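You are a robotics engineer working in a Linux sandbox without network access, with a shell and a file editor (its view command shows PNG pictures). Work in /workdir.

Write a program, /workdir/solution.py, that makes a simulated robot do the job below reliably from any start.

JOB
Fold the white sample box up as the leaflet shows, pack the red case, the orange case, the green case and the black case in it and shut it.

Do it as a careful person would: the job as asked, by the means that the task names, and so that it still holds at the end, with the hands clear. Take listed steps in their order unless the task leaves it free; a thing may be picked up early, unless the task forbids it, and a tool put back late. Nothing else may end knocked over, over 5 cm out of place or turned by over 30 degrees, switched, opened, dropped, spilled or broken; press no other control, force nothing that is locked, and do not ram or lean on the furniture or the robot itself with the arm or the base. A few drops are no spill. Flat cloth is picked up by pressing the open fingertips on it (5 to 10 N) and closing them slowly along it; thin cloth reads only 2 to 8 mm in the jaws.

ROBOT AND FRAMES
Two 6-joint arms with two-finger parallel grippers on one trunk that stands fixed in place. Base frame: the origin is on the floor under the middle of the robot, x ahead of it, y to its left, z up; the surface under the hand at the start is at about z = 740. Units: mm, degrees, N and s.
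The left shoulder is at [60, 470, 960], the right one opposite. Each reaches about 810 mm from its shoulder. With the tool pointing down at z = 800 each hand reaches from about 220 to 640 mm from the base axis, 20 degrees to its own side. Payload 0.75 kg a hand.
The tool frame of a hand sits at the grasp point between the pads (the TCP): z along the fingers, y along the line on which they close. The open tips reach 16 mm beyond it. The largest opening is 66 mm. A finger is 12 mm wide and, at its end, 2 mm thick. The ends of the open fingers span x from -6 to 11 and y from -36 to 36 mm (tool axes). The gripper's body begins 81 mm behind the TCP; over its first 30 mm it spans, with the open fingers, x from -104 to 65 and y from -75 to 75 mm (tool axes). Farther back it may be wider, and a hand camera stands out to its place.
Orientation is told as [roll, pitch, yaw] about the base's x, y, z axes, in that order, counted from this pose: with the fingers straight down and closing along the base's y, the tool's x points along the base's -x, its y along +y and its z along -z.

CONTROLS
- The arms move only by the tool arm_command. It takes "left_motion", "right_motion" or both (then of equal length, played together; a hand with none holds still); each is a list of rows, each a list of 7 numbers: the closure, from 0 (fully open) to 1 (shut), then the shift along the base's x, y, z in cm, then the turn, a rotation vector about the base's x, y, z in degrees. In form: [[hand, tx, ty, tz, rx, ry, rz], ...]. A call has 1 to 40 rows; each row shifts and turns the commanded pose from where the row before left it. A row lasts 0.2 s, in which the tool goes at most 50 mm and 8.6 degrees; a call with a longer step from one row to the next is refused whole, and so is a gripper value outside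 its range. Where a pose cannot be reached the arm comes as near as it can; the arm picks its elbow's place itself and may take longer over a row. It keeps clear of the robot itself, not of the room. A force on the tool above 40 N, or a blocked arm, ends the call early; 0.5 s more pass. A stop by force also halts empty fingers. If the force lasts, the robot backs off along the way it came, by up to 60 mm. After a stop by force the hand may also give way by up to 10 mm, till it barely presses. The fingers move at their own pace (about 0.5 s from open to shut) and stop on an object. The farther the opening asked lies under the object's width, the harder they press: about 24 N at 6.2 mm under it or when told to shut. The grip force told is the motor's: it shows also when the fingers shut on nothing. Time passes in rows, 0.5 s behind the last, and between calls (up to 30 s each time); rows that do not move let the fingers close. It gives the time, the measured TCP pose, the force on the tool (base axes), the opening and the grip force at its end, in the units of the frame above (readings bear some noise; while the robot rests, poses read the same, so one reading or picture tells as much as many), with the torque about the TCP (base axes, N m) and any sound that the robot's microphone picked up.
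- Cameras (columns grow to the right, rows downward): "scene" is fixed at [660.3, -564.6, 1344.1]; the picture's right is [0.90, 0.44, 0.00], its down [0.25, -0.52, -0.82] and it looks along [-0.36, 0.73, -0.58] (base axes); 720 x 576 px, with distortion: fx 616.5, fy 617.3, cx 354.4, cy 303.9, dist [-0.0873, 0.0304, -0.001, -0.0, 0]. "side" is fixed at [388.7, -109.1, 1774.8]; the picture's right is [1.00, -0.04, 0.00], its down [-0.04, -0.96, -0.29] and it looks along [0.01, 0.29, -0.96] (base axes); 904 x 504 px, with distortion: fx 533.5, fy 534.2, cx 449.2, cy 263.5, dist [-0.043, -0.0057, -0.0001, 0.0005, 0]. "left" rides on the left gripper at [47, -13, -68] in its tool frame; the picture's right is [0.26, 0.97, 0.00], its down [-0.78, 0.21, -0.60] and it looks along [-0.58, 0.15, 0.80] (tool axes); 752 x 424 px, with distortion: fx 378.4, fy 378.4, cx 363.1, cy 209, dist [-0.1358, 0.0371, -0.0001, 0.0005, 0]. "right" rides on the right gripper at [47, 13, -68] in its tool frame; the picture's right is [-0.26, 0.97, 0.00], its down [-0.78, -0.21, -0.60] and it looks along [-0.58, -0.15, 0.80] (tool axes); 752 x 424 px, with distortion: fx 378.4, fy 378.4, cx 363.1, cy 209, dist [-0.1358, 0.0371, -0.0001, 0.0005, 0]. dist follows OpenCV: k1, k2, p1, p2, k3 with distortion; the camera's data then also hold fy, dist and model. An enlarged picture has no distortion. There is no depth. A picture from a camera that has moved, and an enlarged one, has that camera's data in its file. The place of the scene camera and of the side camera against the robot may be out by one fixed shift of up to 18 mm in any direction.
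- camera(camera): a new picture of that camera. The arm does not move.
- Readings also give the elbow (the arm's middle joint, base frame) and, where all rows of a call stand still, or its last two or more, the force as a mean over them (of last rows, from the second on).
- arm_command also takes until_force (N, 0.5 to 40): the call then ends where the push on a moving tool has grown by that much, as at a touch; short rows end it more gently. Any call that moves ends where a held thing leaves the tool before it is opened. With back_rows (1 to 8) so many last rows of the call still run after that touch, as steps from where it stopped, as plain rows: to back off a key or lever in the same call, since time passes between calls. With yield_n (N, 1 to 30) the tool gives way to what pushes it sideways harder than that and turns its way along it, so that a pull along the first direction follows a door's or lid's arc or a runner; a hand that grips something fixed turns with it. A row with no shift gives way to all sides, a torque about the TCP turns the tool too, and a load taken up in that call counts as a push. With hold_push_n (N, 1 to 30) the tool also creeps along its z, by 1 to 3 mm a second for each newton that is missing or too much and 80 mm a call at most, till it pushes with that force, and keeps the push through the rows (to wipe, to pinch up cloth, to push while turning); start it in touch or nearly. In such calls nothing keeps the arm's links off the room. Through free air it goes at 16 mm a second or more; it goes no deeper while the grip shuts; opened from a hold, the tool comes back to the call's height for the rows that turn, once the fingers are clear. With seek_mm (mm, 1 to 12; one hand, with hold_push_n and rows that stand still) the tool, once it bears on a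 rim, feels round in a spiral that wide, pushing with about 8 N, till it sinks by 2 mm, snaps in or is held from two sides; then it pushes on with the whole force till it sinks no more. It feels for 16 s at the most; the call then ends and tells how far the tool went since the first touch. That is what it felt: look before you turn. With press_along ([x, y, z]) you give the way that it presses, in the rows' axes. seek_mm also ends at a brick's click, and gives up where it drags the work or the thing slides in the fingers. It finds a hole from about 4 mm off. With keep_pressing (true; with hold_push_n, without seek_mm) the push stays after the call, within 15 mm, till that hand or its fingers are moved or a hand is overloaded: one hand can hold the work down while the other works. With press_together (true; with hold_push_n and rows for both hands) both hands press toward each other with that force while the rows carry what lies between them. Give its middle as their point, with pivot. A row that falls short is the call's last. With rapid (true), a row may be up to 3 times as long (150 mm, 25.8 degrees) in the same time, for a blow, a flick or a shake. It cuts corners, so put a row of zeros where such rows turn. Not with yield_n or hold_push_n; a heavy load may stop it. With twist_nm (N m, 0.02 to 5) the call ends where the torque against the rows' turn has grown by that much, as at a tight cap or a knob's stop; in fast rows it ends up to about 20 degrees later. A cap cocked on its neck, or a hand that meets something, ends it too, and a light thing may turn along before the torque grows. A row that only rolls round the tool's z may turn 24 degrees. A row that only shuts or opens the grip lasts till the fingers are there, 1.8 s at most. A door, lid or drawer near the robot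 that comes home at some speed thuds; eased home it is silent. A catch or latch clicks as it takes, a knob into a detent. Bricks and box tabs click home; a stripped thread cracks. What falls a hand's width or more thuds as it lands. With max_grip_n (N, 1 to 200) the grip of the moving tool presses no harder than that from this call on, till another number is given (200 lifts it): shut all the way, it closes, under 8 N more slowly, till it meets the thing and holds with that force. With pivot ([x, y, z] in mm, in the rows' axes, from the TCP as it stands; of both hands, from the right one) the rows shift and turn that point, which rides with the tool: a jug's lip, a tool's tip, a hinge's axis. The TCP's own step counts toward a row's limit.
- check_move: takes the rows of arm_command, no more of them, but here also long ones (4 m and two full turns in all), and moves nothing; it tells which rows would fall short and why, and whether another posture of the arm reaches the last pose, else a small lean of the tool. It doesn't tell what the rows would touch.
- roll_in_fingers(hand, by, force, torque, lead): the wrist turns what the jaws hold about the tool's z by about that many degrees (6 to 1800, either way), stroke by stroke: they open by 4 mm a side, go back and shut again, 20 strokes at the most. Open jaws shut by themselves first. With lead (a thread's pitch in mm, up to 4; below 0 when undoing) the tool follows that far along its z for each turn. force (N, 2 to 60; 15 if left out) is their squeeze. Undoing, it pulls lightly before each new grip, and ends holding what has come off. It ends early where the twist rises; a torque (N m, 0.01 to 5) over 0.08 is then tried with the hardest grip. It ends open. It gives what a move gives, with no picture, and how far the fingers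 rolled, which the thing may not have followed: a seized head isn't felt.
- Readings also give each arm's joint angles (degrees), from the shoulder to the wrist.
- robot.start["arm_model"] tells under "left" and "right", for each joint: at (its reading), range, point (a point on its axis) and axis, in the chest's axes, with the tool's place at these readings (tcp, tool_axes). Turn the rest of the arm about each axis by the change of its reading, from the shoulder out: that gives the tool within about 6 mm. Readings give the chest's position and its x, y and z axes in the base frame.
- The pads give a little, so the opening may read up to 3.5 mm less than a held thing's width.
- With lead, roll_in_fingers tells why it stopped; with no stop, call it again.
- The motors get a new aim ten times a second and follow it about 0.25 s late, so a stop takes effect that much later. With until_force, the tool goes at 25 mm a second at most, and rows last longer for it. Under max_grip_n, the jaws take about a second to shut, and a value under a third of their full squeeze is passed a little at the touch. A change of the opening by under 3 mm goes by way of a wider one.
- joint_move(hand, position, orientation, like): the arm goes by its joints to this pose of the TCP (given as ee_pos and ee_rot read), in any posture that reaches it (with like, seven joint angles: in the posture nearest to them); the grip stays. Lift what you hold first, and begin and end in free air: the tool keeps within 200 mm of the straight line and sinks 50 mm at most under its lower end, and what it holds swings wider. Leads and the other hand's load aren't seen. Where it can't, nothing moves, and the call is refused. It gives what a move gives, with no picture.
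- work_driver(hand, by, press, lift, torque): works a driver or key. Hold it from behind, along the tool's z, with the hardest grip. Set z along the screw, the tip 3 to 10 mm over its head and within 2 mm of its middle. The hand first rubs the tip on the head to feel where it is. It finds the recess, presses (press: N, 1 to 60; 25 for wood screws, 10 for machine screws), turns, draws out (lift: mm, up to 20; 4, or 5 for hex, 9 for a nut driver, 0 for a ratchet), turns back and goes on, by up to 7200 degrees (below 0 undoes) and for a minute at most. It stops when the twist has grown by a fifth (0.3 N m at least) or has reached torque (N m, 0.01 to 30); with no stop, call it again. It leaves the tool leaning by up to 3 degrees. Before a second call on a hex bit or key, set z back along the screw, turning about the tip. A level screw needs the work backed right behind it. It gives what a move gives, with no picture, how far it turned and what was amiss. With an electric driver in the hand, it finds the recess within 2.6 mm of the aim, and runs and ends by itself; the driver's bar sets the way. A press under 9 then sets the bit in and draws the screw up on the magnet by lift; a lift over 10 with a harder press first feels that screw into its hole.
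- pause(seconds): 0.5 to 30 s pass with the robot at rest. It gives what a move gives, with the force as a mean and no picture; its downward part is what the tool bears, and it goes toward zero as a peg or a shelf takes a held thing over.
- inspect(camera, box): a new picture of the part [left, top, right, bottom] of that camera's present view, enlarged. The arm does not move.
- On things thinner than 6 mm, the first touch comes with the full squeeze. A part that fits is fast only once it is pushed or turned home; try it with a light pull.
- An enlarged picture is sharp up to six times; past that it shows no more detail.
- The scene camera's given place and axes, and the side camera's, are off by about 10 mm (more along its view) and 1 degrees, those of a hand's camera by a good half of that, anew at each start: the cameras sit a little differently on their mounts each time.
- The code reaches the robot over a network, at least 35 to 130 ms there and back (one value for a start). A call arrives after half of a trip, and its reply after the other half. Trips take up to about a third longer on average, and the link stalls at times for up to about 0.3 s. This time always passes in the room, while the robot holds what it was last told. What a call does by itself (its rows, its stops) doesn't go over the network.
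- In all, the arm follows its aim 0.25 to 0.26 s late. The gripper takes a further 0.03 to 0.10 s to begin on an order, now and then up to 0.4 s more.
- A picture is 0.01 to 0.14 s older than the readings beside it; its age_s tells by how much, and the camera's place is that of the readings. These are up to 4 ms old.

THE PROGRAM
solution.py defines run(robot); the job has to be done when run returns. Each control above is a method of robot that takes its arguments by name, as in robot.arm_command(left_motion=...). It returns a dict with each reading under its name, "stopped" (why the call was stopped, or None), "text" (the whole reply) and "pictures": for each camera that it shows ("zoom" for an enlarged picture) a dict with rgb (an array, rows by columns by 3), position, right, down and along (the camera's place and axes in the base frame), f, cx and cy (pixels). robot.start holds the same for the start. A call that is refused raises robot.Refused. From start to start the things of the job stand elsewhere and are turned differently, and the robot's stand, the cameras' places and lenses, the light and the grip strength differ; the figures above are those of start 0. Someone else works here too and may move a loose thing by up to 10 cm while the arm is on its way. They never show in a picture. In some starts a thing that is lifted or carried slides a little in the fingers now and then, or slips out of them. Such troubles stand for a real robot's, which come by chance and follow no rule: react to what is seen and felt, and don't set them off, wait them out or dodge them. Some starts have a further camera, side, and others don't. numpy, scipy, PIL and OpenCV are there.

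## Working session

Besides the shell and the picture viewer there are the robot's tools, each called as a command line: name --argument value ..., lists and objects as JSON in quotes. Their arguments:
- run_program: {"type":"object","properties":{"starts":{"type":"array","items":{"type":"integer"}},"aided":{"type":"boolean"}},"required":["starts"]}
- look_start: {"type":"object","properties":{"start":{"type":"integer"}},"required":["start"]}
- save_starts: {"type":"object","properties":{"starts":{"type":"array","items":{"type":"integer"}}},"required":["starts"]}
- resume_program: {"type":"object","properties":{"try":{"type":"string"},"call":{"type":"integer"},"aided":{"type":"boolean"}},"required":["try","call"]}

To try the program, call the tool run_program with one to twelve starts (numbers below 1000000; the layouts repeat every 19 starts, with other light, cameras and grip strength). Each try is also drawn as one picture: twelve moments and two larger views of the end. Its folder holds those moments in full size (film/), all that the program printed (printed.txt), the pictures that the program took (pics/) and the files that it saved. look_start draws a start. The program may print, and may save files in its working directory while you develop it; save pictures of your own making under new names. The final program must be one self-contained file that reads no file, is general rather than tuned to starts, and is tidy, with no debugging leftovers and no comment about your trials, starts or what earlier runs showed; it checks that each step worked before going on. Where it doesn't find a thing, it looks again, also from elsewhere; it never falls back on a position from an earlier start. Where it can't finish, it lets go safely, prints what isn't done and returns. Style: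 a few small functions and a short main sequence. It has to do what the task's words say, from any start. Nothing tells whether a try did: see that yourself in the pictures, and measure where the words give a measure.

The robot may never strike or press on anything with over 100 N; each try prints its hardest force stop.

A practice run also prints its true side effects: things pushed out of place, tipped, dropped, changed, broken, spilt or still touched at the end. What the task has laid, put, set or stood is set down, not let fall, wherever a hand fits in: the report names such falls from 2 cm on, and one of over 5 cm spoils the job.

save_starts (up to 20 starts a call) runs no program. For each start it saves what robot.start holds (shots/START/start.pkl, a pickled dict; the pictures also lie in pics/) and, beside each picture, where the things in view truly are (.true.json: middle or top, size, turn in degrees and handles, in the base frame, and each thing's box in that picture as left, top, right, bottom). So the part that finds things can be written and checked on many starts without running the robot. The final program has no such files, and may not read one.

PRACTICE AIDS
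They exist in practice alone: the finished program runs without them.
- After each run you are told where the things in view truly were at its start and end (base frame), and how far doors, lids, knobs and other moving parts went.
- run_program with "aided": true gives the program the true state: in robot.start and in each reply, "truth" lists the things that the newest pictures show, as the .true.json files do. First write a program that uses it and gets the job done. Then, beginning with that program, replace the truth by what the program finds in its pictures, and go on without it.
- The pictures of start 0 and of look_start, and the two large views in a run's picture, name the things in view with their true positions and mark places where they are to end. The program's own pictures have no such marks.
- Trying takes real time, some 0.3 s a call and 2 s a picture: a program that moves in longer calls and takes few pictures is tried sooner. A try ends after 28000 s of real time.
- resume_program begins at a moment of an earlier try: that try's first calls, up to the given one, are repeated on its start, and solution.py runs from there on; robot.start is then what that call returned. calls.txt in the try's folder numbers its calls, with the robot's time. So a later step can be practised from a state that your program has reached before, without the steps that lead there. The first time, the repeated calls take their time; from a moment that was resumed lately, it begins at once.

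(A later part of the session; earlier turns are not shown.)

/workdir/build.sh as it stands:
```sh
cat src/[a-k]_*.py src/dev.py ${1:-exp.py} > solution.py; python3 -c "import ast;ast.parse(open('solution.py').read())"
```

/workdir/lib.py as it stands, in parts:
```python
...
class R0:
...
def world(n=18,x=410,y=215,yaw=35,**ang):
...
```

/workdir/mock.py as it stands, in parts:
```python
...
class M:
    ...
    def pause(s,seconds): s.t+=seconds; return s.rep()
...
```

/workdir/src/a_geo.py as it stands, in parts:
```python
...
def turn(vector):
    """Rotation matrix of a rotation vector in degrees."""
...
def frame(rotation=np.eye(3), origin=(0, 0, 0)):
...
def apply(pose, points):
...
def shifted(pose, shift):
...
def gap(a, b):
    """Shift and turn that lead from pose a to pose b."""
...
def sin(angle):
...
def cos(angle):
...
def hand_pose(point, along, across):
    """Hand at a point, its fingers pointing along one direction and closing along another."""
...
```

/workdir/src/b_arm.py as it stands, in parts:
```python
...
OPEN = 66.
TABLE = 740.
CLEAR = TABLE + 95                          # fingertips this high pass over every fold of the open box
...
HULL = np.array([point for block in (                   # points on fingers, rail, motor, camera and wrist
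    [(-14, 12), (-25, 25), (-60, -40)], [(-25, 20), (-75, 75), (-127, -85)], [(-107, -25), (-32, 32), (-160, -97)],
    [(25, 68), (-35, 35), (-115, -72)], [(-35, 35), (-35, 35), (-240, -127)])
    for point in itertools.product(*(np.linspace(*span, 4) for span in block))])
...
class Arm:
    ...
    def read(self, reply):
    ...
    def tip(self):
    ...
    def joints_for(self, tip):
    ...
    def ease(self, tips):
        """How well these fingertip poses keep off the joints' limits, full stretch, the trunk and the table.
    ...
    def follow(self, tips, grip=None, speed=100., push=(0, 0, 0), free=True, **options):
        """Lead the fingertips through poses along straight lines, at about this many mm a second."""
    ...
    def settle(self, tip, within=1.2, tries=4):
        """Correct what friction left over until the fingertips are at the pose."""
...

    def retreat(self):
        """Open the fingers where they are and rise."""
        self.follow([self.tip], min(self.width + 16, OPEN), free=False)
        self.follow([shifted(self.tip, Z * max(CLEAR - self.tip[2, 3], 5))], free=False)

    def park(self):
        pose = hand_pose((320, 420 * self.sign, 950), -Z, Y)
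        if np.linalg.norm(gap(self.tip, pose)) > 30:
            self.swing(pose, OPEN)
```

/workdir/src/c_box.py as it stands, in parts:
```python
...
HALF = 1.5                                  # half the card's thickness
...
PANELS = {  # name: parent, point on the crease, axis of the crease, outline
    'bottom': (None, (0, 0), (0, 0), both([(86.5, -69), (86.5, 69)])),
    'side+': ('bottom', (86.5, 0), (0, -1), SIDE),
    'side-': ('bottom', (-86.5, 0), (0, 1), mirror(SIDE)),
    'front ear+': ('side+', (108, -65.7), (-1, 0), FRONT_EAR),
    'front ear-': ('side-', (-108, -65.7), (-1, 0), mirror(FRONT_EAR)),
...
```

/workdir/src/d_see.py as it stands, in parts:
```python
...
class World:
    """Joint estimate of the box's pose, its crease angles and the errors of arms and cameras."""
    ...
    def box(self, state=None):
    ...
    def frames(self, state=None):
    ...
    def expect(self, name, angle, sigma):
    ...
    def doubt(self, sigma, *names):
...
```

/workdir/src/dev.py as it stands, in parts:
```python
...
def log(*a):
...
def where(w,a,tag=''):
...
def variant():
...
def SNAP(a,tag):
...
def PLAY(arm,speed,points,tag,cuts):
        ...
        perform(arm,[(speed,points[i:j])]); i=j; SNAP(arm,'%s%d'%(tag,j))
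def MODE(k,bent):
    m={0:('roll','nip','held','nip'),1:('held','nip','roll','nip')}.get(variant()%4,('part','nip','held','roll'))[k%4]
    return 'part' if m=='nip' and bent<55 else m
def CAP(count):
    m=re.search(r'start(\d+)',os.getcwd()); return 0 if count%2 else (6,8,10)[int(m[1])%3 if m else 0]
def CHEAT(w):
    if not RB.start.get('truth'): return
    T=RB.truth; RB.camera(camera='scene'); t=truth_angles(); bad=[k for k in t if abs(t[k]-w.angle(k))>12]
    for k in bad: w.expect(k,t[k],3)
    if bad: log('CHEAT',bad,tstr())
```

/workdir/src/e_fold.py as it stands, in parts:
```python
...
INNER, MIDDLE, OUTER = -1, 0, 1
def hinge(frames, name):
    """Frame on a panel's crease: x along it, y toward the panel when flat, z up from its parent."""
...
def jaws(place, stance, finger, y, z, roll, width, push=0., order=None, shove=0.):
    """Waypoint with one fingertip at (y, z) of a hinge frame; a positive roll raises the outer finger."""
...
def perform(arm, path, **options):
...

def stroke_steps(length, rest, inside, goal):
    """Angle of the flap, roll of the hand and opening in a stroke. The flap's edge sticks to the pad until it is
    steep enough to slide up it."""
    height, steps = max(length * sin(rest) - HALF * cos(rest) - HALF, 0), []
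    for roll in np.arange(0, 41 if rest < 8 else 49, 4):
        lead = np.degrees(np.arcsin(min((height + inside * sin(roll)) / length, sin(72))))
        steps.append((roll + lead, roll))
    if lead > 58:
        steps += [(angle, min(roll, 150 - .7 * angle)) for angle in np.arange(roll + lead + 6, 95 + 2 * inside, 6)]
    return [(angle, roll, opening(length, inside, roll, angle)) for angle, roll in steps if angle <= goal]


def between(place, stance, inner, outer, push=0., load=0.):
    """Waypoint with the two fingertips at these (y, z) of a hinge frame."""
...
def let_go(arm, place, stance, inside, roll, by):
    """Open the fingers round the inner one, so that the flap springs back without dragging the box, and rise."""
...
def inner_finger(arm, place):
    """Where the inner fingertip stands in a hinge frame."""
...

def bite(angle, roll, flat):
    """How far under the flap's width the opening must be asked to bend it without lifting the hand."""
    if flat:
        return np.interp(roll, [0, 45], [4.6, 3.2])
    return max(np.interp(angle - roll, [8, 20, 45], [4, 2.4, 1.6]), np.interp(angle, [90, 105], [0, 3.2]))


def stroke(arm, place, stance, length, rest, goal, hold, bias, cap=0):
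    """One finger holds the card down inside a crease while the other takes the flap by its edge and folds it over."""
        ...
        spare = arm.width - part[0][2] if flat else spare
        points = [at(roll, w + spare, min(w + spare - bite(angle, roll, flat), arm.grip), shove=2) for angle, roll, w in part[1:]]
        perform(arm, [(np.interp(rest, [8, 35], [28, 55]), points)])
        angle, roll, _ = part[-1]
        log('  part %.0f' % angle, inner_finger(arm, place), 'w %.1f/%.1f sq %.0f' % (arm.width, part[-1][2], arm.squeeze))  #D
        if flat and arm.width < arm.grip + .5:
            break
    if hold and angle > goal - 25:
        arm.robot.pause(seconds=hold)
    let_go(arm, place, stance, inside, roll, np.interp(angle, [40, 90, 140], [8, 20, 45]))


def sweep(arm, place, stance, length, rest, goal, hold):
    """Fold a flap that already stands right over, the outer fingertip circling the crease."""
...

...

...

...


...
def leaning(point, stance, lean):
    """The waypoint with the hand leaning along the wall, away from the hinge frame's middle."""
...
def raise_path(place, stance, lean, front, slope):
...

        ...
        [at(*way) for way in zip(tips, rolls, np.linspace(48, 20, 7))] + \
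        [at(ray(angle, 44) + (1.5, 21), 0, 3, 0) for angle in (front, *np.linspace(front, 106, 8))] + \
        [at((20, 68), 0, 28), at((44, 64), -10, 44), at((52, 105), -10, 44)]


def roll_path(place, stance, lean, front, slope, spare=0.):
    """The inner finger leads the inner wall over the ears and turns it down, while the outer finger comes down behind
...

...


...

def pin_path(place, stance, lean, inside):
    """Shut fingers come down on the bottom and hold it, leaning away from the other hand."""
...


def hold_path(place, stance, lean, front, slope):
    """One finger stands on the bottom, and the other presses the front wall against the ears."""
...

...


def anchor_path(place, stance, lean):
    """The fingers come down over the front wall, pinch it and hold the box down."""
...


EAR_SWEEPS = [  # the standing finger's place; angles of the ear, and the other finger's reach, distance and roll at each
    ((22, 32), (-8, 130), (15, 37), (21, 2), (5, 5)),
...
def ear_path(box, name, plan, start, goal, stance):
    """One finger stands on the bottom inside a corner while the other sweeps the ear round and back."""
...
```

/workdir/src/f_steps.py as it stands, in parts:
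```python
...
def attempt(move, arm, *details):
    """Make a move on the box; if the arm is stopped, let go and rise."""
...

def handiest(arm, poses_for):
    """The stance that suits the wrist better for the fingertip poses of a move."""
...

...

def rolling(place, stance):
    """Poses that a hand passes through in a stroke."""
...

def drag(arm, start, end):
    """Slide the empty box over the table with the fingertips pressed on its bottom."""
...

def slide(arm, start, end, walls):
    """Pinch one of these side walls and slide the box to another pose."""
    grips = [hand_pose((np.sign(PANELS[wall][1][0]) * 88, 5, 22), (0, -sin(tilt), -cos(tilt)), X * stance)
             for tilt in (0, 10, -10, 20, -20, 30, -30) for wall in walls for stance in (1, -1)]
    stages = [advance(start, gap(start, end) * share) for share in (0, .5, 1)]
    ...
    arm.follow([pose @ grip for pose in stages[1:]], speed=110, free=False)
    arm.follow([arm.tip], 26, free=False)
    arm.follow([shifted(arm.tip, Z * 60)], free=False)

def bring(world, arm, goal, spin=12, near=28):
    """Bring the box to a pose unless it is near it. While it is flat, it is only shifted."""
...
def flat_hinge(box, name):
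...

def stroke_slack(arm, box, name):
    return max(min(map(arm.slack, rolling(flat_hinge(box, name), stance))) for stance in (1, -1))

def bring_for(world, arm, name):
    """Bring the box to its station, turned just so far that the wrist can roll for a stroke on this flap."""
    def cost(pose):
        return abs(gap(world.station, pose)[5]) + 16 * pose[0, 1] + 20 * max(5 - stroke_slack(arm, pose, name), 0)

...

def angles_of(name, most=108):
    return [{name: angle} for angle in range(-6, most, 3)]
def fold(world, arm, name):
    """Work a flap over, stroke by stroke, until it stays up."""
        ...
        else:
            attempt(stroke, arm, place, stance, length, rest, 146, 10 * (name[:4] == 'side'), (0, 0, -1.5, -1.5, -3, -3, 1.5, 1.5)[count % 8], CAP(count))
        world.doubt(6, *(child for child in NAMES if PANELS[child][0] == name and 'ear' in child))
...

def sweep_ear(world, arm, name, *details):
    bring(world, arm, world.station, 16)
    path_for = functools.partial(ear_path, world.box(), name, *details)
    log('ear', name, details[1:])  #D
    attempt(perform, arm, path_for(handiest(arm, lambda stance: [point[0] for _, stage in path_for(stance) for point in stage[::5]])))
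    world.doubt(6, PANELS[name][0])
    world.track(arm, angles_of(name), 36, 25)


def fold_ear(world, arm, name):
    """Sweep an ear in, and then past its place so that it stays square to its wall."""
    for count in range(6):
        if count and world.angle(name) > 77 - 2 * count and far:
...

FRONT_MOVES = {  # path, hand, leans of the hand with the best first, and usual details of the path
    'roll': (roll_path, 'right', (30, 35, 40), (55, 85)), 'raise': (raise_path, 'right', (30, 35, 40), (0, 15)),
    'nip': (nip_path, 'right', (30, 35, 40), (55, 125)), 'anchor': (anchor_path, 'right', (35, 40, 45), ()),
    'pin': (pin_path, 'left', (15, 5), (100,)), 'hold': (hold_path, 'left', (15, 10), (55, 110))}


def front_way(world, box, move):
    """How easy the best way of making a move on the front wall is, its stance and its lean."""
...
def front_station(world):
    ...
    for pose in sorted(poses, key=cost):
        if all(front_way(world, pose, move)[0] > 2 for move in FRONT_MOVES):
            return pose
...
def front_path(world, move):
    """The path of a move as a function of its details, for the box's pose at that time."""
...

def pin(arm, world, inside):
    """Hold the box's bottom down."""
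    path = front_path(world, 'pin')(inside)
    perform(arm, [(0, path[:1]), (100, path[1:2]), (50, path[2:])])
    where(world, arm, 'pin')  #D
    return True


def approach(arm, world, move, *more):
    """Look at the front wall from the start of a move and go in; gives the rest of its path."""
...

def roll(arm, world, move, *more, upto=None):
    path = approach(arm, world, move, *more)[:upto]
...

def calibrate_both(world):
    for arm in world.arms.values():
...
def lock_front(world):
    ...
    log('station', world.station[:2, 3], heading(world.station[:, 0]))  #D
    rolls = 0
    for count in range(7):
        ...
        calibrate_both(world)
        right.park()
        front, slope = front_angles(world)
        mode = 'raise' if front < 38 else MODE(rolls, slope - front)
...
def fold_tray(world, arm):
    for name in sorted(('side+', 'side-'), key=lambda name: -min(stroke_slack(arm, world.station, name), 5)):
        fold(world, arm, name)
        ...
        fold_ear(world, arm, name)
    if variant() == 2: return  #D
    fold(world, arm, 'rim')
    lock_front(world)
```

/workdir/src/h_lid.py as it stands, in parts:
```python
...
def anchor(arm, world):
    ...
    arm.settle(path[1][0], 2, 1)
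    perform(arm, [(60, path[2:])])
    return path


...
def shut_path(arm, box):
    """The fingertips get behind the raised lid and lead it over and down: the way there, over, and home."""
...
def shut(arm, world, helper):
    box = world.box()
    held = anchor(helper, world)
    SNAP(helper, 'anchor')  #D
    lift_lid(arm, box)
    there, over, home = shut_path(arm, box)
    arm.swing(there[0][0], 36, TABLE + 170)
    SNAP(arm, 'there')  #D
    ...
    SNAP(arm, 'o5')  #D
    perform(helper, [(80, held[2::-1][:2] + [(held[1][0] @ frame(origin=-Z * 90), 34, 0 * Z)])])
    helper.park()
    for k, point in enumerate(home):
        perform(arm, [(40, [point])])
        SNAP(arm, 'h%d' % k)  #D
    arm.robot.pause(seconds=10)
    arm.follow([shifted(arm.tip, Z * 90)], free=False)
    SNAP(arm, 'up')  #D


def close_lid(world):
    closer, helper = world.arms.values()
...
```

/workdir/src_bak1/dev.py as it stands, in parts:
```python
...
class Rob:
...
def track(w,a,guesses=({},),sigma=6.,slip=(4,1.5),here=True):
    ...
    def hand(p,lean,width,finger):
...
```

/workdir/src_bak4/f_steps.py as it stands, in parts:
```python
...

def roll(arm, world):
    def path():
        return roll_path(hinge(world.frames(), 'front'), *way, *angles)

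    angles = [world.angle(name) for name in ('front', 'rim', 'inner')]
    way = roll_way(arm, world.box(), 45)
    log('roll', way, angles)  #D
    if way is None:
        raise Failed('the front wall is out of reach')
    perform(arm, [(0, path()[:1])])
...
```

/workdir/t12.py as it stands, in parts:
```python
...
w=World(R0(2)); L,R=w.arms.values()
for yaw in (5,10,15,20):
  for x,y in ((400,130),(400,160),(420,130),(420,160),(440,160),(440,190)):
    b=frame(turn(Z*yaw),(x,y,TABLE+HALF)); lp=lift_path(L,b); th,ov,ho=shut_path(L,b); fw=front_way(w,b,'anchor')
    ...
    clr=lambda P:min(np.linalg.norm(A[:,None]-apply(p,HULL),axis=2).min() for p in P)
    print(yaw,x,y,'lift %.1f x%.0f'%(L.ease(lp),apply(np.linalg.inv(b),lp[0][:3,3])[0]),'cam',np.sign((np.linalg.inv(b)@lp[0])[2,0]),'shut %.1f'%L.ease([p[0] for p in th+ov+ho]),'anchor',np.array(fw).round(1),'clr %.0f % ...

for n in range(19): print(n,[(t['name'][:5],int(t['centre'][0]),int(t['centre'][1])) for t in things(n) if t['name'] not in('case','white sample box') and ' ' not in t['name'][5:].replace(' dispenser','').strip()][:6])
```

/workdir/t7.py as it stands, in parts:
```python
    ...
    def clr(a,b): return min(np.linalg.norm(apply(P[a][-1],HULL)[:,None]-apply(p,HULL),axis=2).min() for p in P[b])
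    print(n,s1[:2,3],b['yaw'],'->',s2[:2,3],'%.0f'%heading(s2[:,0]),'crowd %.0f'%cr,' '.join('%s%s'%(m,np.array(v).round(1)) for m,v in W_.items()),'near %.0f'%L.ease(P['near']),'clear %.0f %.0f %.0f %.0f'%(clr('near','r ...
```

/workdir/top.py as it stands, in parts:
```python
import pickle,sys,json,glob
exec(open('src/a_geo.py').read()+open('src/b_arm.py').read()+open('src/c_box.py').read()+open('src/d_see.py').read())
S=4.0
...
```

```bash
cd /workdir; awk '/fold wing/{c++} c>=1' runs/069_start42/log.txt | grep -v "look\|land\|part\|held " | sed 's/[fb]e[+-]=[-0-9]* //g; s/ tip \[/ [/; s/^\[[0-9]* [0-9]*s\] snap [a-z0-9]*/@/; s/  */ /g' | tr '\n' '~' | sed 's/~@/ |/g' | tr '~' '\n' | cut -c1-220; for n in 2 7 13 23 29 33 68 75 51 42; do echo $n $(grep " fold " runs/069_start$n/log.txt | awk '{printf "%s:%s ", $4, $5}' | sed 's/side//g; s/wing/w/g'); done
```

```text
[372 687s] fold wing+ 0 1
[383 708s] fold wing+ 1 1
[393 729s] fold wing+ 21 1
[405 753s] fold wing+ 78 1
[409 766s] sweep [ -1.7 -38.5 0.9] 13.9 0.1 d -39
[414 781s] fold wing- 0 -1
[425 801s] fold wing- -1 -1
[437 826s] fold wing- 10 -1
[450 850s] fold wing- 54 -1
[458 869s] fold wing- 81 -1
[462 881s] sweep [ 2.1 -32.6 -0. ] 13.6 0.1 d -39
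[467 897s] fold flap 0 1
[478 920s] fold flap -1 1
[487 936s] fold flap 10 1
[499 959s] fold flap 54 1
[506 976s] fold flap 81 1
[510 989s] sweep [ -4.4 -30.2 0.1] 15.8 0.1 d -40
[515 1005s] anchor 3.859713216399891 1 35 [0. 0.]
[520 1017s] anchor [-45. -70.3 24.5] err [-0. -4.6 -6.4] f [ 5. 13. 6.] w 2.2 30.9 | T(406 167 741 y15 t0) s-=83 w+=90 w-=88 flap=94
[525 1024s] l0 [ 81.7 180.4 12.9] err [-0.8 0.4 -1.1] f [-9. -0. 6.] w 2.0 31.0 | T(407 164 741 y13 t0) s-=84 w+=90 flap=94
[528 1030s] lift [ 83.6 70.8 110.1] err [ 1.1 -0.8 -1. ] f [-19. 15. 2.] w 2.0 31.1 | T(410 160 741 y11 t0) s-=86 F=1 lid=29 w+=87 flap=94
[535 1049s] there [ -0.7 311.4 90. ] err [-0.7 1.1 -1.6] f [2. 2. 6.] w 35.9 0.0 | T(407 161 741 y13 t0) s+=85 s-=87 F=1 bk=25 flap=94
[538 1053s] o2 [ 0.3 170.8 104.3] err [ 0.3 0.9 -1.5] f [ -0. 3. -10.] w 35.9 0.2 | T(406 161 741 y13 t0) s-=87 F=1 lid=17 w+=89 w-=88 flap=94
[541 1056s] o5 [ 7.8 27.8 130.7] err [7.8 2.2 1.6] f [-7. 13. 6.] w 35.2 0.0 | T(411 155 741 y8 t0) s-=88 F=1 lid=34 w+=89 w-=81 flap=94
[546 1067s] h0 [ 1.9 -4.5 104. ] err [ 1.9 -0.7 -1. ] f [-10. 7. 2.] w 35.8 0.0 | T(399 55 741 y2 t0) s+=85 s-=79 bk=60 lid=21 w+=89 w-=78 flap=94
[549 1068s] h1 [ 3. -15.7 86.3] err [ 3. -0.8 -0.5] f [-11. 8. 3.] w 35.8 0.1 | T(399 53 741 y2 t0) s+=85 s-=79 bk=63 lid=22 w+=89 w-=78 flap=94
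[552 1070s] h2 [ 1. -21.6 69.3] err [ 1. -0.4 -1.2] f [-11. 9. 2.] w 35.8 0.2 | T(399 53 741 y2 t0) s+=85 s-=79 bk=66 lid=22 w+=89 w-=78 flap=94
[555 1072s] h3 [ 1.1 -31.3 53.1] err [ 1.1 -1. -0.8] f [-11. 9. 3.] w 35.8 0.0 | T(402 34 741 y4 t0) s+=85 s-=79 bk=64 lid=23 w+=89 w-=78 flap=94
[558 1073s] h4 [ 1.5 -38. 47.5] err [ 1.5 -1. -1.1] f [-10. 10. 4.] w 35.9 0.1 | T(402 34 741 y4 t0) s+=85 s-=79 bk=67 lid=22 w+=89 w-=78 flap=94
[561 1075s] h5 [ -5.4 -29.3 29.6] err [ -5.4 9.7 -16. ] f [2. 2. 5.] w 35.7 0.1 | T(402 32 741 y4 t0) s+=85 s-=79 bk=63 lid=22 w+=89 w-=78 flap=94
[565 1087s] up [ -4.4 -30.3 120.2] err [ 1. -0.9 0.5] f [-0. 1. -8.] w 35.7 0.0 | T(401 30 741 y5 t0) s+=85 s-=79 bk=64 lid=22 w+=89 w-=78 flap=94
[568 1090s] end [-30.4 263.1 208.3] err [-0.5 0.1 -0.2] f [12. -3. -0.] w 66.0 0.0 | T(401 30 741 y5 t0) bk=34 lid=14 w+=89 w-=78 flap=94
[570 1090s] END
2 +:0 +:29 +:34 -:0 -:26 -:37 rim:0
7 +:0 +:0 +:23 +:50 -:0 -:32 rim:0
13 +:0 +:30 +:50 -:0 -:3 -:24 -:40 -:40 rim:0
23 +:0 +:26 +:46 -:0 -:17 -:36 rim:0
29 +:0 +:17 +:29 +:65 +:76 -:0 -:26 -:35 rim:0
33 -:0 -:1 -:25 -:61 +:-0 +:19 +:19 +:57
68 +:0 +:26 +:35 -:0 -:25 -:40 rim:0
75 +:0 +:0 +:16 +:53 -:0 -:1 -:13 -:47 rim:0
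51 +:0 +:32 +:55 -:0 -:0 -:25 -:54
42 +:0 +:1 +:24 +:59 -:0 -:3 -:26 -:59 w+:0 w+:1 w+:21 w+:78 w-:0 w-:-1 w-:10 w-:54 w-:81 flap:0 flap:-1 flap:10 flap:54 flap:81
```

```bash
cd /workdir; cp -r src src_bak6; python3 - <<'E'
import re
s=open('src/e_fold.py').read()
def cut(s,a,b,new): i=s.index(a); j=s.index(b,i); return s[:i]+new+s[j:]
s=cut(s,'def bite(','def sweep(','''def stroke(arm, place, stance, length, rest, hold, bias):
    """One finger holds the card down inside a crease while the other takes the flap by its edge and folds it over."""
    def at(roll, width, order=None, z=HALF, force=None, out=0., shove=0.):
        return jaws(place, stance, INNER, out - inside, z, roll, width, push if force is None else force, order, shove)

    push, out = np.interp(rest, [8, 20, 40], [20, 17, 15]), 5 * (rest > 8)
    inside = min(OPEN - 5 - length * cos(rest) - HALF * sin(rest), length - 3)
    width = stroke_steps(length, rest, inside)[0][2]
    first, start = np.interp(rest, [2, 6, 15], [bias - 170 / width, -120 / width, -.5]), min(width + 10, OPEN)
    perform(arm, [(0, [at(first, OPEN, z=65, force=0, out=out)]),
                  (100, [at(first, OPEN, z=28, force=0, out=out), at(first, start, z=9, force=0)])])
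    arm.settle(at(first, start, z=9)[0], 3., 1)
    perform(arm, [(50, [at(first, start, z=1, force=0), at(first, start, force=15)])])
    log('  land', inner_finger(arm, place), 'in %.1f' % inside, arm.force.round())  #D
    place = place @ frame(origin=Z * np.clip(inner_finger(arm, place)[2] - HALF, -3, 3))
    perform(arm, [(90, [at(first, width, width - 9)] * 2)], max_grip_n=8)
    inside -= np.clip(width - arm.width + .5, -3, 6)
    place = place @ frame(origin=Y * (inner_finger(arm, place)[1] + inside))
    log('  held inside %.1f w %.1f sq %.0f' % (inside, arm.width, arm.squeeze))  #D
    steps = stroke_steps(length, rest, inside)
    spare = arm.width - steps[0][2]
    points = [at(roll, width + spare, width + spare - np.interp(angle, [70, 115], [9, 3.2]), shove=2) for angle, roll, width in steps]
    points = [(pose, order, force) for (pose, _, force), order in zip(points, np.minimum.accumulate([p[1] for p in points]))]
    gentle = sum(angle < 100 for angle, *_ in steps)
    perform(arm, [(35, points[1:gentle])], max_grip_n=8)
    perform(arm, [(35, points[gentle:])] * (gentle < len(steps)), max_grip_n=200)
    angle, roll, _ = steps[-1]
    log('  part %.0f' % angle, inner_finger(arm, place), 'w %.1f/%.1f sq %.0f' % (arm.width, steps[-1][2], arm.squeeze))  #D
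    arm.robot.pause(seconds=hold)
    let_go(arm, place, stance, inside, roll, np.interp(angle, [40, 90, 140], [8, 20, 45]))


''')
s=s.replace("def stroke_steps(length, rest, inside, goal):","def stroke_steps(length, rest, inside):").replace("if angle <= goal]","if angle <= 146]")
s=s.replace("np.linspace(front, 106, 8)","np.linspace(front, 100, 8)")
s=cut(s,'def roll_path(','def pin_path(','''def roll_path(place, stance, lean, front, slope):
    """The inner finger leads the inner wall over the ears and turns it down, while the outer finger comes down behind
    the front wall and backs it."""
    start, z = max(43 * cos(front) + max(47 * cos(slope), 0) + 20, 40), np.interp(slope, [100, 140], [46, 36])
    ways = [((y, height + 19), (y + 29, height)) for y, height in ((start + 8, 88), (start, z), (5, z), (-17, z))] + \\
        [((-30, 56), (1, 35), 2), ((-37, 46), (-1, 24), 5), ((-35, 34), (-1, 19), 6), ((-28, 24), (0, 18), 6),
         ((-18, 19), (1, 18), 4), ((-8, 18), (2, 18), 0, 10), ((-8, 18), (2, 18), 0, 3), ((-8, 13), (2, 13), 12, 3)]
    return [leaning(between(place @ frame(origin=X * 38), stance, *way), stance, lean) for way in ways]


''')
s=cut(s,'def hold_path(','def anchor_path(','')
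s=s.replace('''EAR_SWEEPS = [''','''def stop_path(place, stance, lean):
    """Both fingertips stand just before the front wall, so that the box cannot slide away from the other hand."""
    return [(place @ hand_pose((0, y, z), (0, -sin(lean), -cos(lean)), X * stance), OPEN, 0 * Z) for y, z in ((45, 90), (20, 22), (5, 22))]


EAR_SWEEPS = [''')
open('src/e_fold.py','w').write(s)

s=open('src/f_steps.py').read()
s=cut(s,'def rolling(','def drag(','''def rolling(name, box, stance):
    """Poses that a hand passes through in a stroke."""
    return [jaws(flat_hinge(box, name), stance, INNER, -22, 0, roll, 40)[0] for roll in (0, 30, 40, 45, 50)]


''')
s=cut(s,'def handiest(','def rolling(','''def handiest(arm, poses_for, box):
    """The slack that a move on the box leaves the joints, and the stance that suits it better."""
    def merit(stance):
        poses = poses_for(box, stance)
        return min(5, *map(arm.slack, poses)) - .001 * abs(arm.joints_for(poses[0])[5]), stance

    return max(map(merit, (1, -1)))


''')
s=cut(s,'def stroke_slack(','def angles_of(','''def bring_for(world, arm, poses_for):
    """Bring the box to its station, turned just so far that the wrist suits a move. Gives the stance for the move."""
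    def cost(pose):
        return abs(gap(world.station, pose)[5]) + 16 * pose[0, 1] - 20 * handiest(arm, poses_for, pose)[0]

    goal = min((world.station @ frame(turn(Z * spin)) for spin in range(-48, 49, 6)), key=cost)
    bring(world, arm, goal, *((16, 28) if handiest(arm, poses_for, world.box())[0] > 0 else (4, 14)))
    return handiest(arm, poses_for, world.box())[1]


''')
s=s.replace('''        bring_for(world, arm, name)
        place = hinge(world.frames(), name)
        stance = handiest(arm, functools.partial(rolling, place))
''','''        stance = bring_for(world, arm, functools.partial(rolling, name))
        place = hinge(world.frames(), name)
''')
s=s.replace("rest, 146, 10 * (name[:4] == 'side'), (0, 0, -1.5, -1.5, -3, -3, 1.5, 1.5)[count % 8], CAP(count))","rest, 10 if 'side' in name and rest > 20 else .5, (-1.5, -3, 0, -4.5, 1.5)[count % 5])")
s=cut(s,'def sweep_ear(','def fold_ear(','''def sweep_ear(world, arm, name, *details):
    def poses_for(box, stance):
        return [point[0] for point in ear_path(box, name, *details, stance)[3][1][:16:5]]

    stance = bring_for(world, arm, poses_for)
    log('ear', name, details[1:])  #D
    attempt(perform, arm, ear_path(world.box(), name, *details, stance))
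    world.doubt(6, PANELS[name][0])
    world.track(arm, angles_of(name), 36, 25)


''')
s=s.replace("def slide(arm, start, end, walls):\n    \"\"\"Pinch one of these side walls and slide the box to another pose.\"\"\"","def slide(arm, start, end, walls, hold=.5):\n    \"\"\"Pinch one of these side walls, which sets it upright, and slide the box to another pose.\"\"\"")
s=s.replace("(0, -sin(tilt), -cos(tilt)), X * stance)\n","(0, -sin(tilt), -cos(tilt)), X * stance)\n")
s=s.replace("    arm.follow([arm.tip], 26, free=False)\n","    arm.robot.pause(seconds=hold)\n    arm.follow([arm.tip], 26, free=False)\n")
s=cut(s,'FRONT_MOVES = {','def front_way(','''FRONT_MOVES = {  # path, hand, leans of the hand with the best first, and usual details of the path
    'pin': (pin_path, 'left', (15, 5), (76,)), 'raise': (raise_path, 'right', (30, 35, 40), (0, 15)),
    'roll': (roll_path, 'right', (30, 35, 40), (55, 85)), 'anchor': (anchor_path, 'right', (35, 40, 45), ()),
    'stop': (stop_path, 'right', (45, 55), ())}


''')
s=s.replace("for move in FRONT_MOVES):","for move in ('roll', 'raise', 'pin')):")
s=cut(s,'def pin(','def approach(','''def pin(arm, world, inside):
    """Hold the box's bottom down."""
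    path = front_path(world, 'pin')(inside)
    perform(arm, [(0, path[:1]), (100, path[1:2]), (50, path[2:])])
    where(world, arm, 'pin')  #D
    return path


''')
s=cut(s,'def roll(','def calibrate_both(','''def roll(arm, world):
    path = approach(arm, world, 'roll')
    PLAY(arm, 35, path, 'pr', (2, 3, 4, 5, 6, 7, 8, 9))  #D
    arm.robot.pause(seconds=3)
    arm.follow([arm.tip], 40, 50, free=False)
    arm.retreat()


''')
s=cut(s,'    rolls = 0','        right.park()\n        for name','''    for count in range(5):
        bring(world, left, world.station, 7, 14)
        calibrate_both(world)
        right.park()
        move, inside = (raise_front, 48) if world.angle('front') < 38 else (roll, 76)
        pinned = attempt(pin, left, world, inside)
        if pinned:
            attempt(move, right, world)
            attempt(perform, left, [(50, pinned[2:3]), (100, pinned[1::-1])])
''')
s=s.replace("key=lambda name: -min(stroke_slack(arm, world.station, name), 5)):","key=lambda name: -handiest(arm, functools.partial(rolling, name), world.station)[0]):")
s=s.replace("""    if variant() == 2: return  #D
    fold(world, arm, 'rim')
""","""    fold(world, arm, 'rim')
    for name in ('side+', 'side-'):
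        attempt(slide, arm, world.box(), world.box(), [name], 10)
        world.expect(name, 84, 4)
        world.track(arm)
""")
open('src/f_steps.py','w').write(s)

s=open('src/b_arm.py').read()
s=cut(s,'    def retreat(','    def park(','''    def retreat(self):
        """Open the fingers where they are and rise."""
        for _ in range(3):
            with contextlib.suppress(Failed):
                self.follow([shifted(self.tip, Z * 2)], min(self.width + 16, OPEN), free=False, max_grip_n=200)
                return self.follow([shifted(self.tip, Z * max(CLEAR - self.tip[2, 3], 5))], free=False)

''')
open('src/b_arm.py','w').write(s)

s=open('src/h_lid.py').read()
s=s.replace('''    perform(arm, [(60, path[2:])])
    return path
''','''    perform(arm, [(60, path[2:])])
    return [(80, path[2:0:-1]), (100, path[:1])]
''')
s=s.replace('''    held = anchor(helper, world)''','''    letting_go = anchor(helper, world)''')
s=s.replace('''    there, over, home = shut_path(arm, box)
''','''    perform(helper, letting_go)
    path = front_path(world, 'stop')()
    perform(helper, [(0, path[:1]), (80, path[1:])])
    helper.settle(path[-1][0], 2, 1)
    SNAP(helper, 'stop')  #D
    there, over, home = shut_path(arm, box)
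''')
s=cut(s,"    perform(helper, [(80, held","    for k, point in enumerate(home)","")
s=s.replace("    SNAP(arm, 'up')  #D\n","    SNAP(arm, 'up')  #D\n    perform(helper, [(80, path[1::-1])])\n    helper.park()\n")
open('src/h_lid.py','w').write(s)
s=open('src/dev.py').read()
s=cut(s,'def MODE(','def CHEAT(','')
open('src/dev.py','w').write(s)
s=open('t7.py').read()
s=s.replace("%.0f %.0f %.0f %.0f'%(clr('near','raise'),clr('pin','roll'),clr('pin','nip'),clr('hold','roll'))","%.0f %.0f'%(clr('near','raise'),clr('pin','roll'))")
s=s.replace("for m,v in W_.items())","for m,v in list(W_.items())[:3])")
open('t7.py','w').write(s)
s=open('t12.py').read()
s=s.replace("(5,10,15,20)","(8,12,16)").replace("((400,130),(400,160),(420,130),(420,160),(440,160),(440,190))","((415,160),)").replace("'str',np.array([stroke_slack(L,b,n) for n in ('wing+','wing-','flap')]).round())","'stop',front_way(w,b,'stop'))")
s=s[:s.index('for n in range(19)')]
open('t12.py','w').write(s)
E
python3 t12.py; python3 t7.py; sh build.sh; (G='ERR|FAIL|END|bring' python3 mock.py 14 & G='ERR|FAIL|END|bring' python3 mock.py 17 & wait)
```

```text
8 415 160 lift 5.1 x83 cam -1.0 shut 4.8 anchor [ 2.7  1.  35. ] clr 58 76 stop (4.0, 1, 45)
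12 415 160 lift 5.2 x83 cam -1.0 shut 4.8 anchor [ 4.  1. 35.] clr 58 76 stop (np.float64(1.3980761711752479), -1, 45)
16 415 160 lift 5.2 x82 cam -1.0 shut 2.9 anchor [ 4.  1. 35.] clr 58 76 stop (np.float64(-2.994536636887105), -1, 45)
0 [380. 260.] 34.0 -> [400. 180.] 35 crowd 8 pin[ 4. -1. 15.] raise[ 2. -1. 35.] roll[ 2.4 -1.  30. ] near 7 clear 24 31 3.1s
1 [380. 210.] -12.0 -> [380. 160.] 25 crowd 0 pin[ 4. -1. 15.] raise[ 2.5 -1.  30. ] roll[ 2.5 -1.  30. ] near 7 clear 22 31 5.4s
2 [380. 200.] 58.0 -> [380. 160.] 45 crowd 0 pin[ 4. -1. 15.] raise[ 2.5 -1.  30. ] roll[ 2.5 -1.  30. ] near 7 clear 22 31 0.6s
3 [380. 200.] 60.0 -> [380. 180.] 45 crowd 0 pin[ 4. -1. 15.] raise[ 2.4 -1.  35. ] roll[ 2.5 -1.  30. ] near 7 clear 24 31 0.6s
4 [380. 200.] 35.0 -> [380. 120.] 35 crowd 0 pin[ 4. -1. 15.] raise[ 2.5 -1.  30. ] roll[ 2.5 -1.  30. ] near 7 clear 22 31 0.6s
5 [380. 270.] 58.0 -> [340. 200.] 45 crowd 76 pin[ 4. -1. 15.] raise[ 2.4 -1.  35. ] roll[ 2.5 -1.  30. ] near 7 clear 24 31 2.4s
6 [390. 220.] -5.0 -> [400.  40.] 25 crowd 0 pin[ 4. -1. 15.] raise[ 2.5 -1.  30. ] roll[ 2.5 -1.  30. ] near 7 clear 22 31 5.0s
7 [380. 200.] 61.0 -> [380. 120.] 45 crowd 0 pin[ 4. -1. 15.] raise[ 2.5 -1.  30. ] roll[ 2.5 -1.  30. ] near 7 clear 22 31 0.4s
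8 [380. 240.] 84.0 -> [340. 200.] 45 crowd 18 pin[ 4. -1. 15.] raise[ 2.4 -1.  35. ] roll[ 2.5 -1.  30. ] near 7 clear 24 31 1.5s
9 [380. 240.] 37.0 -> [340. 200.] 45 crowd 42 pin[ 4. -1. 15.] raise[ 2.4 -1.  35. ] roll[ 2.5 -1.  30. ] near 7 clear 24 31 2.2s
10 [380. 210.] 41.0 -> [380. 160.] 45 crowd 0 pin[ 4. -1. 15.] raise[ 2.5 -1.  30. ] roll[ 2.5 -1.  30. ] near 7 clear 22 31 0.6s
11 [380. 200.] 26.0 -> [380. 160.] 35 crowd 0 pin[ 4. -1. 15.] raise[ 2.5 -1.  30. ] roll[ 2.5 -1.  30. ] near 7 clear 22 31 1.1s
12 [380. 250.] 84.0 -> [340. 200.] 45 crowd 51 pin[ 4. -1. 15.] raise[ 2.4 -1.  35. ] roll[ 2.5 -1.  30. ] near 7 clear 24 31 1.6s
13 [390. 220.] -3.0 -> [400.  40.] 25 crowd 0 pin[ 4. -1. 15.] raise[ 2.5 -1.  30. ] roll[ 2.5 -1.  30. ] near 7 clear 22 31 5.0s
14 [380. 210.] -22.0 -> [380. 160.] 25 crowd 0 pin[ 4. -1. 15.] raise[ 2.5 -1.  30. ] roll[ 2.5 -1.  30. ] near 7 clear 22 31 5.0s
15 [380. 210.] 148.0 -> [380.  40.] 45 crowd 0 pin[ 4. -1. 15.] raise[ 2.5 -1.  30. ] roll[ 2.5 -1.  30. ] near 7 clear 22 31 0.4s
16 [410. 260.] 79.0 -> [400. 180.] 35 crowd 40 pin[ 4. -1. 15.] raise[ 2. -1. 35.] roll[ 2.4 -1.  30. ] near 7 clear 24 31 4.4s
17 [390. 220.] 171.0 -> [380.  40.] 45 crowd 0 pin[ 4. -1. 15.] raise[ 2.5 -1.  30. ] roll[ 2.5 -1.  30. ] near 7 clear 22 31 0.7s
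18 [390. 220.] 31.0 -> [380. 160.] 35 crowd 0 pin[ 4. -1. 15.] raise[ 2.5 -1.  30. ] roll[ 2.5 -1.  30. ] near 7 clear 22 31 0.6s
[16 19s] bring [-39.6 157.    0.    0.    0.    0. ]
[28 42s] ERR   File "solution.py", line 1106, in attempt     return move(arm, *details)   File "solution.py", line 932, in stroke     perform(arm, [(35, points[gentle:])] * (gentle < len(steps)), max_grip_n=200)                  ~~~~~~~~~~~~~~~~~~~~~~~~^~~~~~~~~~~~~~~~~~~~~~~ TypeError: can't multip
[16 18s] bring [-39.9 105.3   0.    0.    0.    0. ]
[28 41s] ERR   File "solution.py", line 1106, in attempt     return move(arm, *details)   File "solution.py", line 932, in stroke     perform(arm, [(35, points[gentle:])] * (gentle < len(steps)), max_grip_n=200)                  ~~~~~~~~~~~~~~~~~~~~~~~~^~~~~~~~~~~~~~~~~~~~~~~ TypeError: can't multip
```

```bash
cd /workdir; python3 - <<'E'
s=open('src/e_fold.py').read()
s=s.replace("    perform(arm, [(35, points[gentle:])] * (gentle < len(steps)), max_grip_n=200)","    if points[gentle:]:\n        perform(arm, [(35, points[gentle:])], max_grip_n=200)")
open('src/e_fold.py','w').write(s)
s=open('src/h_lid.py').read()
s=s.replace("    perform(helper, [(80, path[1::-1])])\n    helper.park()\n","")
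s=s.replace("        SNAP(arm, 'h%d' % k)  #D\n","        SNAP(arm, 'h%d' % k)  #D\n        if k == 1:\n            perform(helper, [(80, path[1::-1])])\n            helper.park()\n")
open('src/h_lid.py','w').write(s)
E
cat > t13.py <<'E'
from t6 import *
w=World(R0(2)); L,R=w.arms.values()
for yaw in (6,12,18):
    b=frame(turn(Z*yaw),(415,160,TABLE+HALF)); th,ov,ho=shut_path(L,b)
    for lean in (25,35,45,55,62):
      for st in (1,-1):
        P=[p[0] for p in stop_path(flat_hinge(b,'front'),st,lean)]; A=apply(P[-1],HULL)
        print(yaw,lean,st,'ease %.1f'%R.ease(P),R.joints_for(P[-1]),[int(np.linalg.norm(A[:,None]-apply(p[0],HULL),axis=2).min()) for p in ho],(np.linalg.inv(b)@ho[-1][0])[1,0].round(1))
E
python3 t13.py
```

```text
6 25 1 ease -3.3 [ 51.5  69.3  30.2  19.3  63.5 -50.6] [27, 9, 1, 3, 4, 3] 0.9
6 25 -1 ease -1.7 [ 51.2  67.7  33.8  19.8  61.7 128.3] [58, 38, 26, 14, 8, 6] 0.9
6 35 1 ease 3.8 [ 49.2  62.2  48.1  33.5  49.2 -64.5] [52, 21, 10, 4, 3, 4] 0.9
6 35 -1 ease 4.3 [ 48.9  61.7  49.8  34.2  48.4 114.3] [72, 53, 43, 21, 13, 9] 0.9
6 45 1 ease 6.1 [ 47.   59.9  57.8  52.5  42.3 -83.1] [77, 47, 20, 7, 0, 3] 0.9
6 45 -1 ease 4.2 [46.7 59.8 58.9 53.4 41.9 95.6] [88, 70, 60, 31, 25, 21] 0.9
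6 55 1 ease 0.5 [  45.    60.2   63.6   73.5   41.6 -103.6] [98, 67, 41, 12, 5, 4] 0.9
6 55 -1 ease -8.3 [44.8 60.4 64.2 74.2 41.6 75.2] [105, 87, 77, 49, 41, 37] 0.9
6 62 1 ease -5.4 [  43.9   61.6   65.9   86.5   44.3 -116.2] [111, 80, 52, 22, 15, 11] 0.9
6 62 -1 ease -16.7 [43.6 62.  66.2 87.  44.4 62.8] [117, 99, 88, 62, 54, 50] 0.9
12 25 1 ease -12.3 [ 50.4  78.3  12.   20.1  74.5 -54.4] [27, 9, 1, 3, 4, 3] 0.9
12 25 -1 ease -12.5 [ 50.1  78.5  12.   20.2  74.5 125.2] [58, 38, 26, 14, 8, 6] 0.9
12 35 1 ease -1.7 [ 47.9  67.7  37.   33.3  57.8 -67.8] [52, 21, 10, 4, 3, 4] 0.9
12 35 -1 ease -1.0 [ 47.6  67.   39.   33.9  56.9 111. ] [72, 53, 43, 21, 13, 9] 0.9
12 45 1 ease 1.3 [ 45.6  64.7  47.9  49.5  50.8 -83.4] [77, 47, 20, 7, 0, 3] 0.9
12 45 -1 ease 1.4 [45.2 64.6 48.9 50.2 50.4 95.4] [88, 70, 60, 31, 25, 21] 0.9
12 55 1 ease 0.5 [ 43.5  64.9  53.7  66.8  49.5 -99.7] [98, 67, 41, 12, 5, 4] 0.9
12 55 -1 ease -8.3 [43.2 65.1 54.2 67.3 49.4 79.3] [105, 87, 77, 49, 41, 37] 0.9
12 62 1 ease -5.4 [  42.2   66.2   55.7   77.9   51.3 -109.9] [111, 80, 52, 22, 15, 11] 0.9
12 62 -1 ease -16.7 [42.  66.6 55.9 78.3 51.4 69.3] [117, 99, 88, 62, 54, 50] 0.9
18 25 1 ease -12.3 [ 49.5  78.3  12.   21.7  77.  -61. ] [27, 9, 1, 3, 4, 3] 0.9
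18 25 -1 ease -12.5 [ 49.1  78.5  12.   21.8  76.9 118.5] [58, 38, 26, 14, 8, 6] 0.9
18 35 1 ease -14.0 [ 46.9  80.   12.   31.8  72.2 -66.8] [52, 21, 10, 4, 3, 4] 0.9
18 35 -1 ease -14.3 [ 46.5  80.3  12.   32.   72.2 112.7] [72, 53, 43, 21, 13, 9] 0.9
18 45 1 ease -6.3 [ 44.4  72.3  32.4  46.3  61.1 -81.7] [77, 47, 20, 7, 0, 3] 0.9
18 45 -1 ease -5.9 [44.1 71.9 33.8 46.8 60.6 97.1] [88, 70, 60, 31, 25, 21] 0.9
18 55 1 ease -5.7 [ 42.2  71.7  39.3  60.9  58.7 -94.9] [98, 67, 41, 12, 5, 4] 0.9
18 55 -1 ease -8.3 [42.  71.9 39.8 61.3 58.6 84.2] [105, 87, 77, 49, 41, 37] 0.9
18 62 1 ease -7.0 [  41.    73.    41.2   70.5   59.6 -103. ] [111, 80, 52, 22, 15, 11] 0.9
18 62 -1 ease -16.7 [40.7 73.4 41.3 70.8 59.6 76.3] [117, 99, 88, 62, 54, 50] 0.9
```

```bash
cd /workdir && ls && wc -l src/* dev.py exp.py && cat build.sh
```

```text
an.py
build.sh
c2.sh
cal13.pkl
cl.sh
dm.sh
e1.py
exp.py
geo.py
last.sh
lg.py
lib.py
mock.py
mont.py
pics
rect.py
runs
shots
solution.py
src
src_bak1
src_bak2
src_bak3
src_bak4
src_bak5
src_bak6
start0
t1.py
t10.py
t11.py
t12.py
t13.py
t2.py
t3.py
t4.py
t5.py
t6.py
t7.py
t8.py
t9.py
top.py
v
   80 src/a_geo.py
  276 src/b_arm.py
  115 src/c_box.py
  364 src/d_see.py
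   88 src/dev.py
   26 src/dev0.py
  195 src/e_fold.py
  330 src/f_steps.py
  156 src/g_pack.py
  105 src/h_lid.py
   26 src/kin0.py
  111 src/model0.py
    0 exp.py
 1872 totalwc: dev.py: No such file or directory
```

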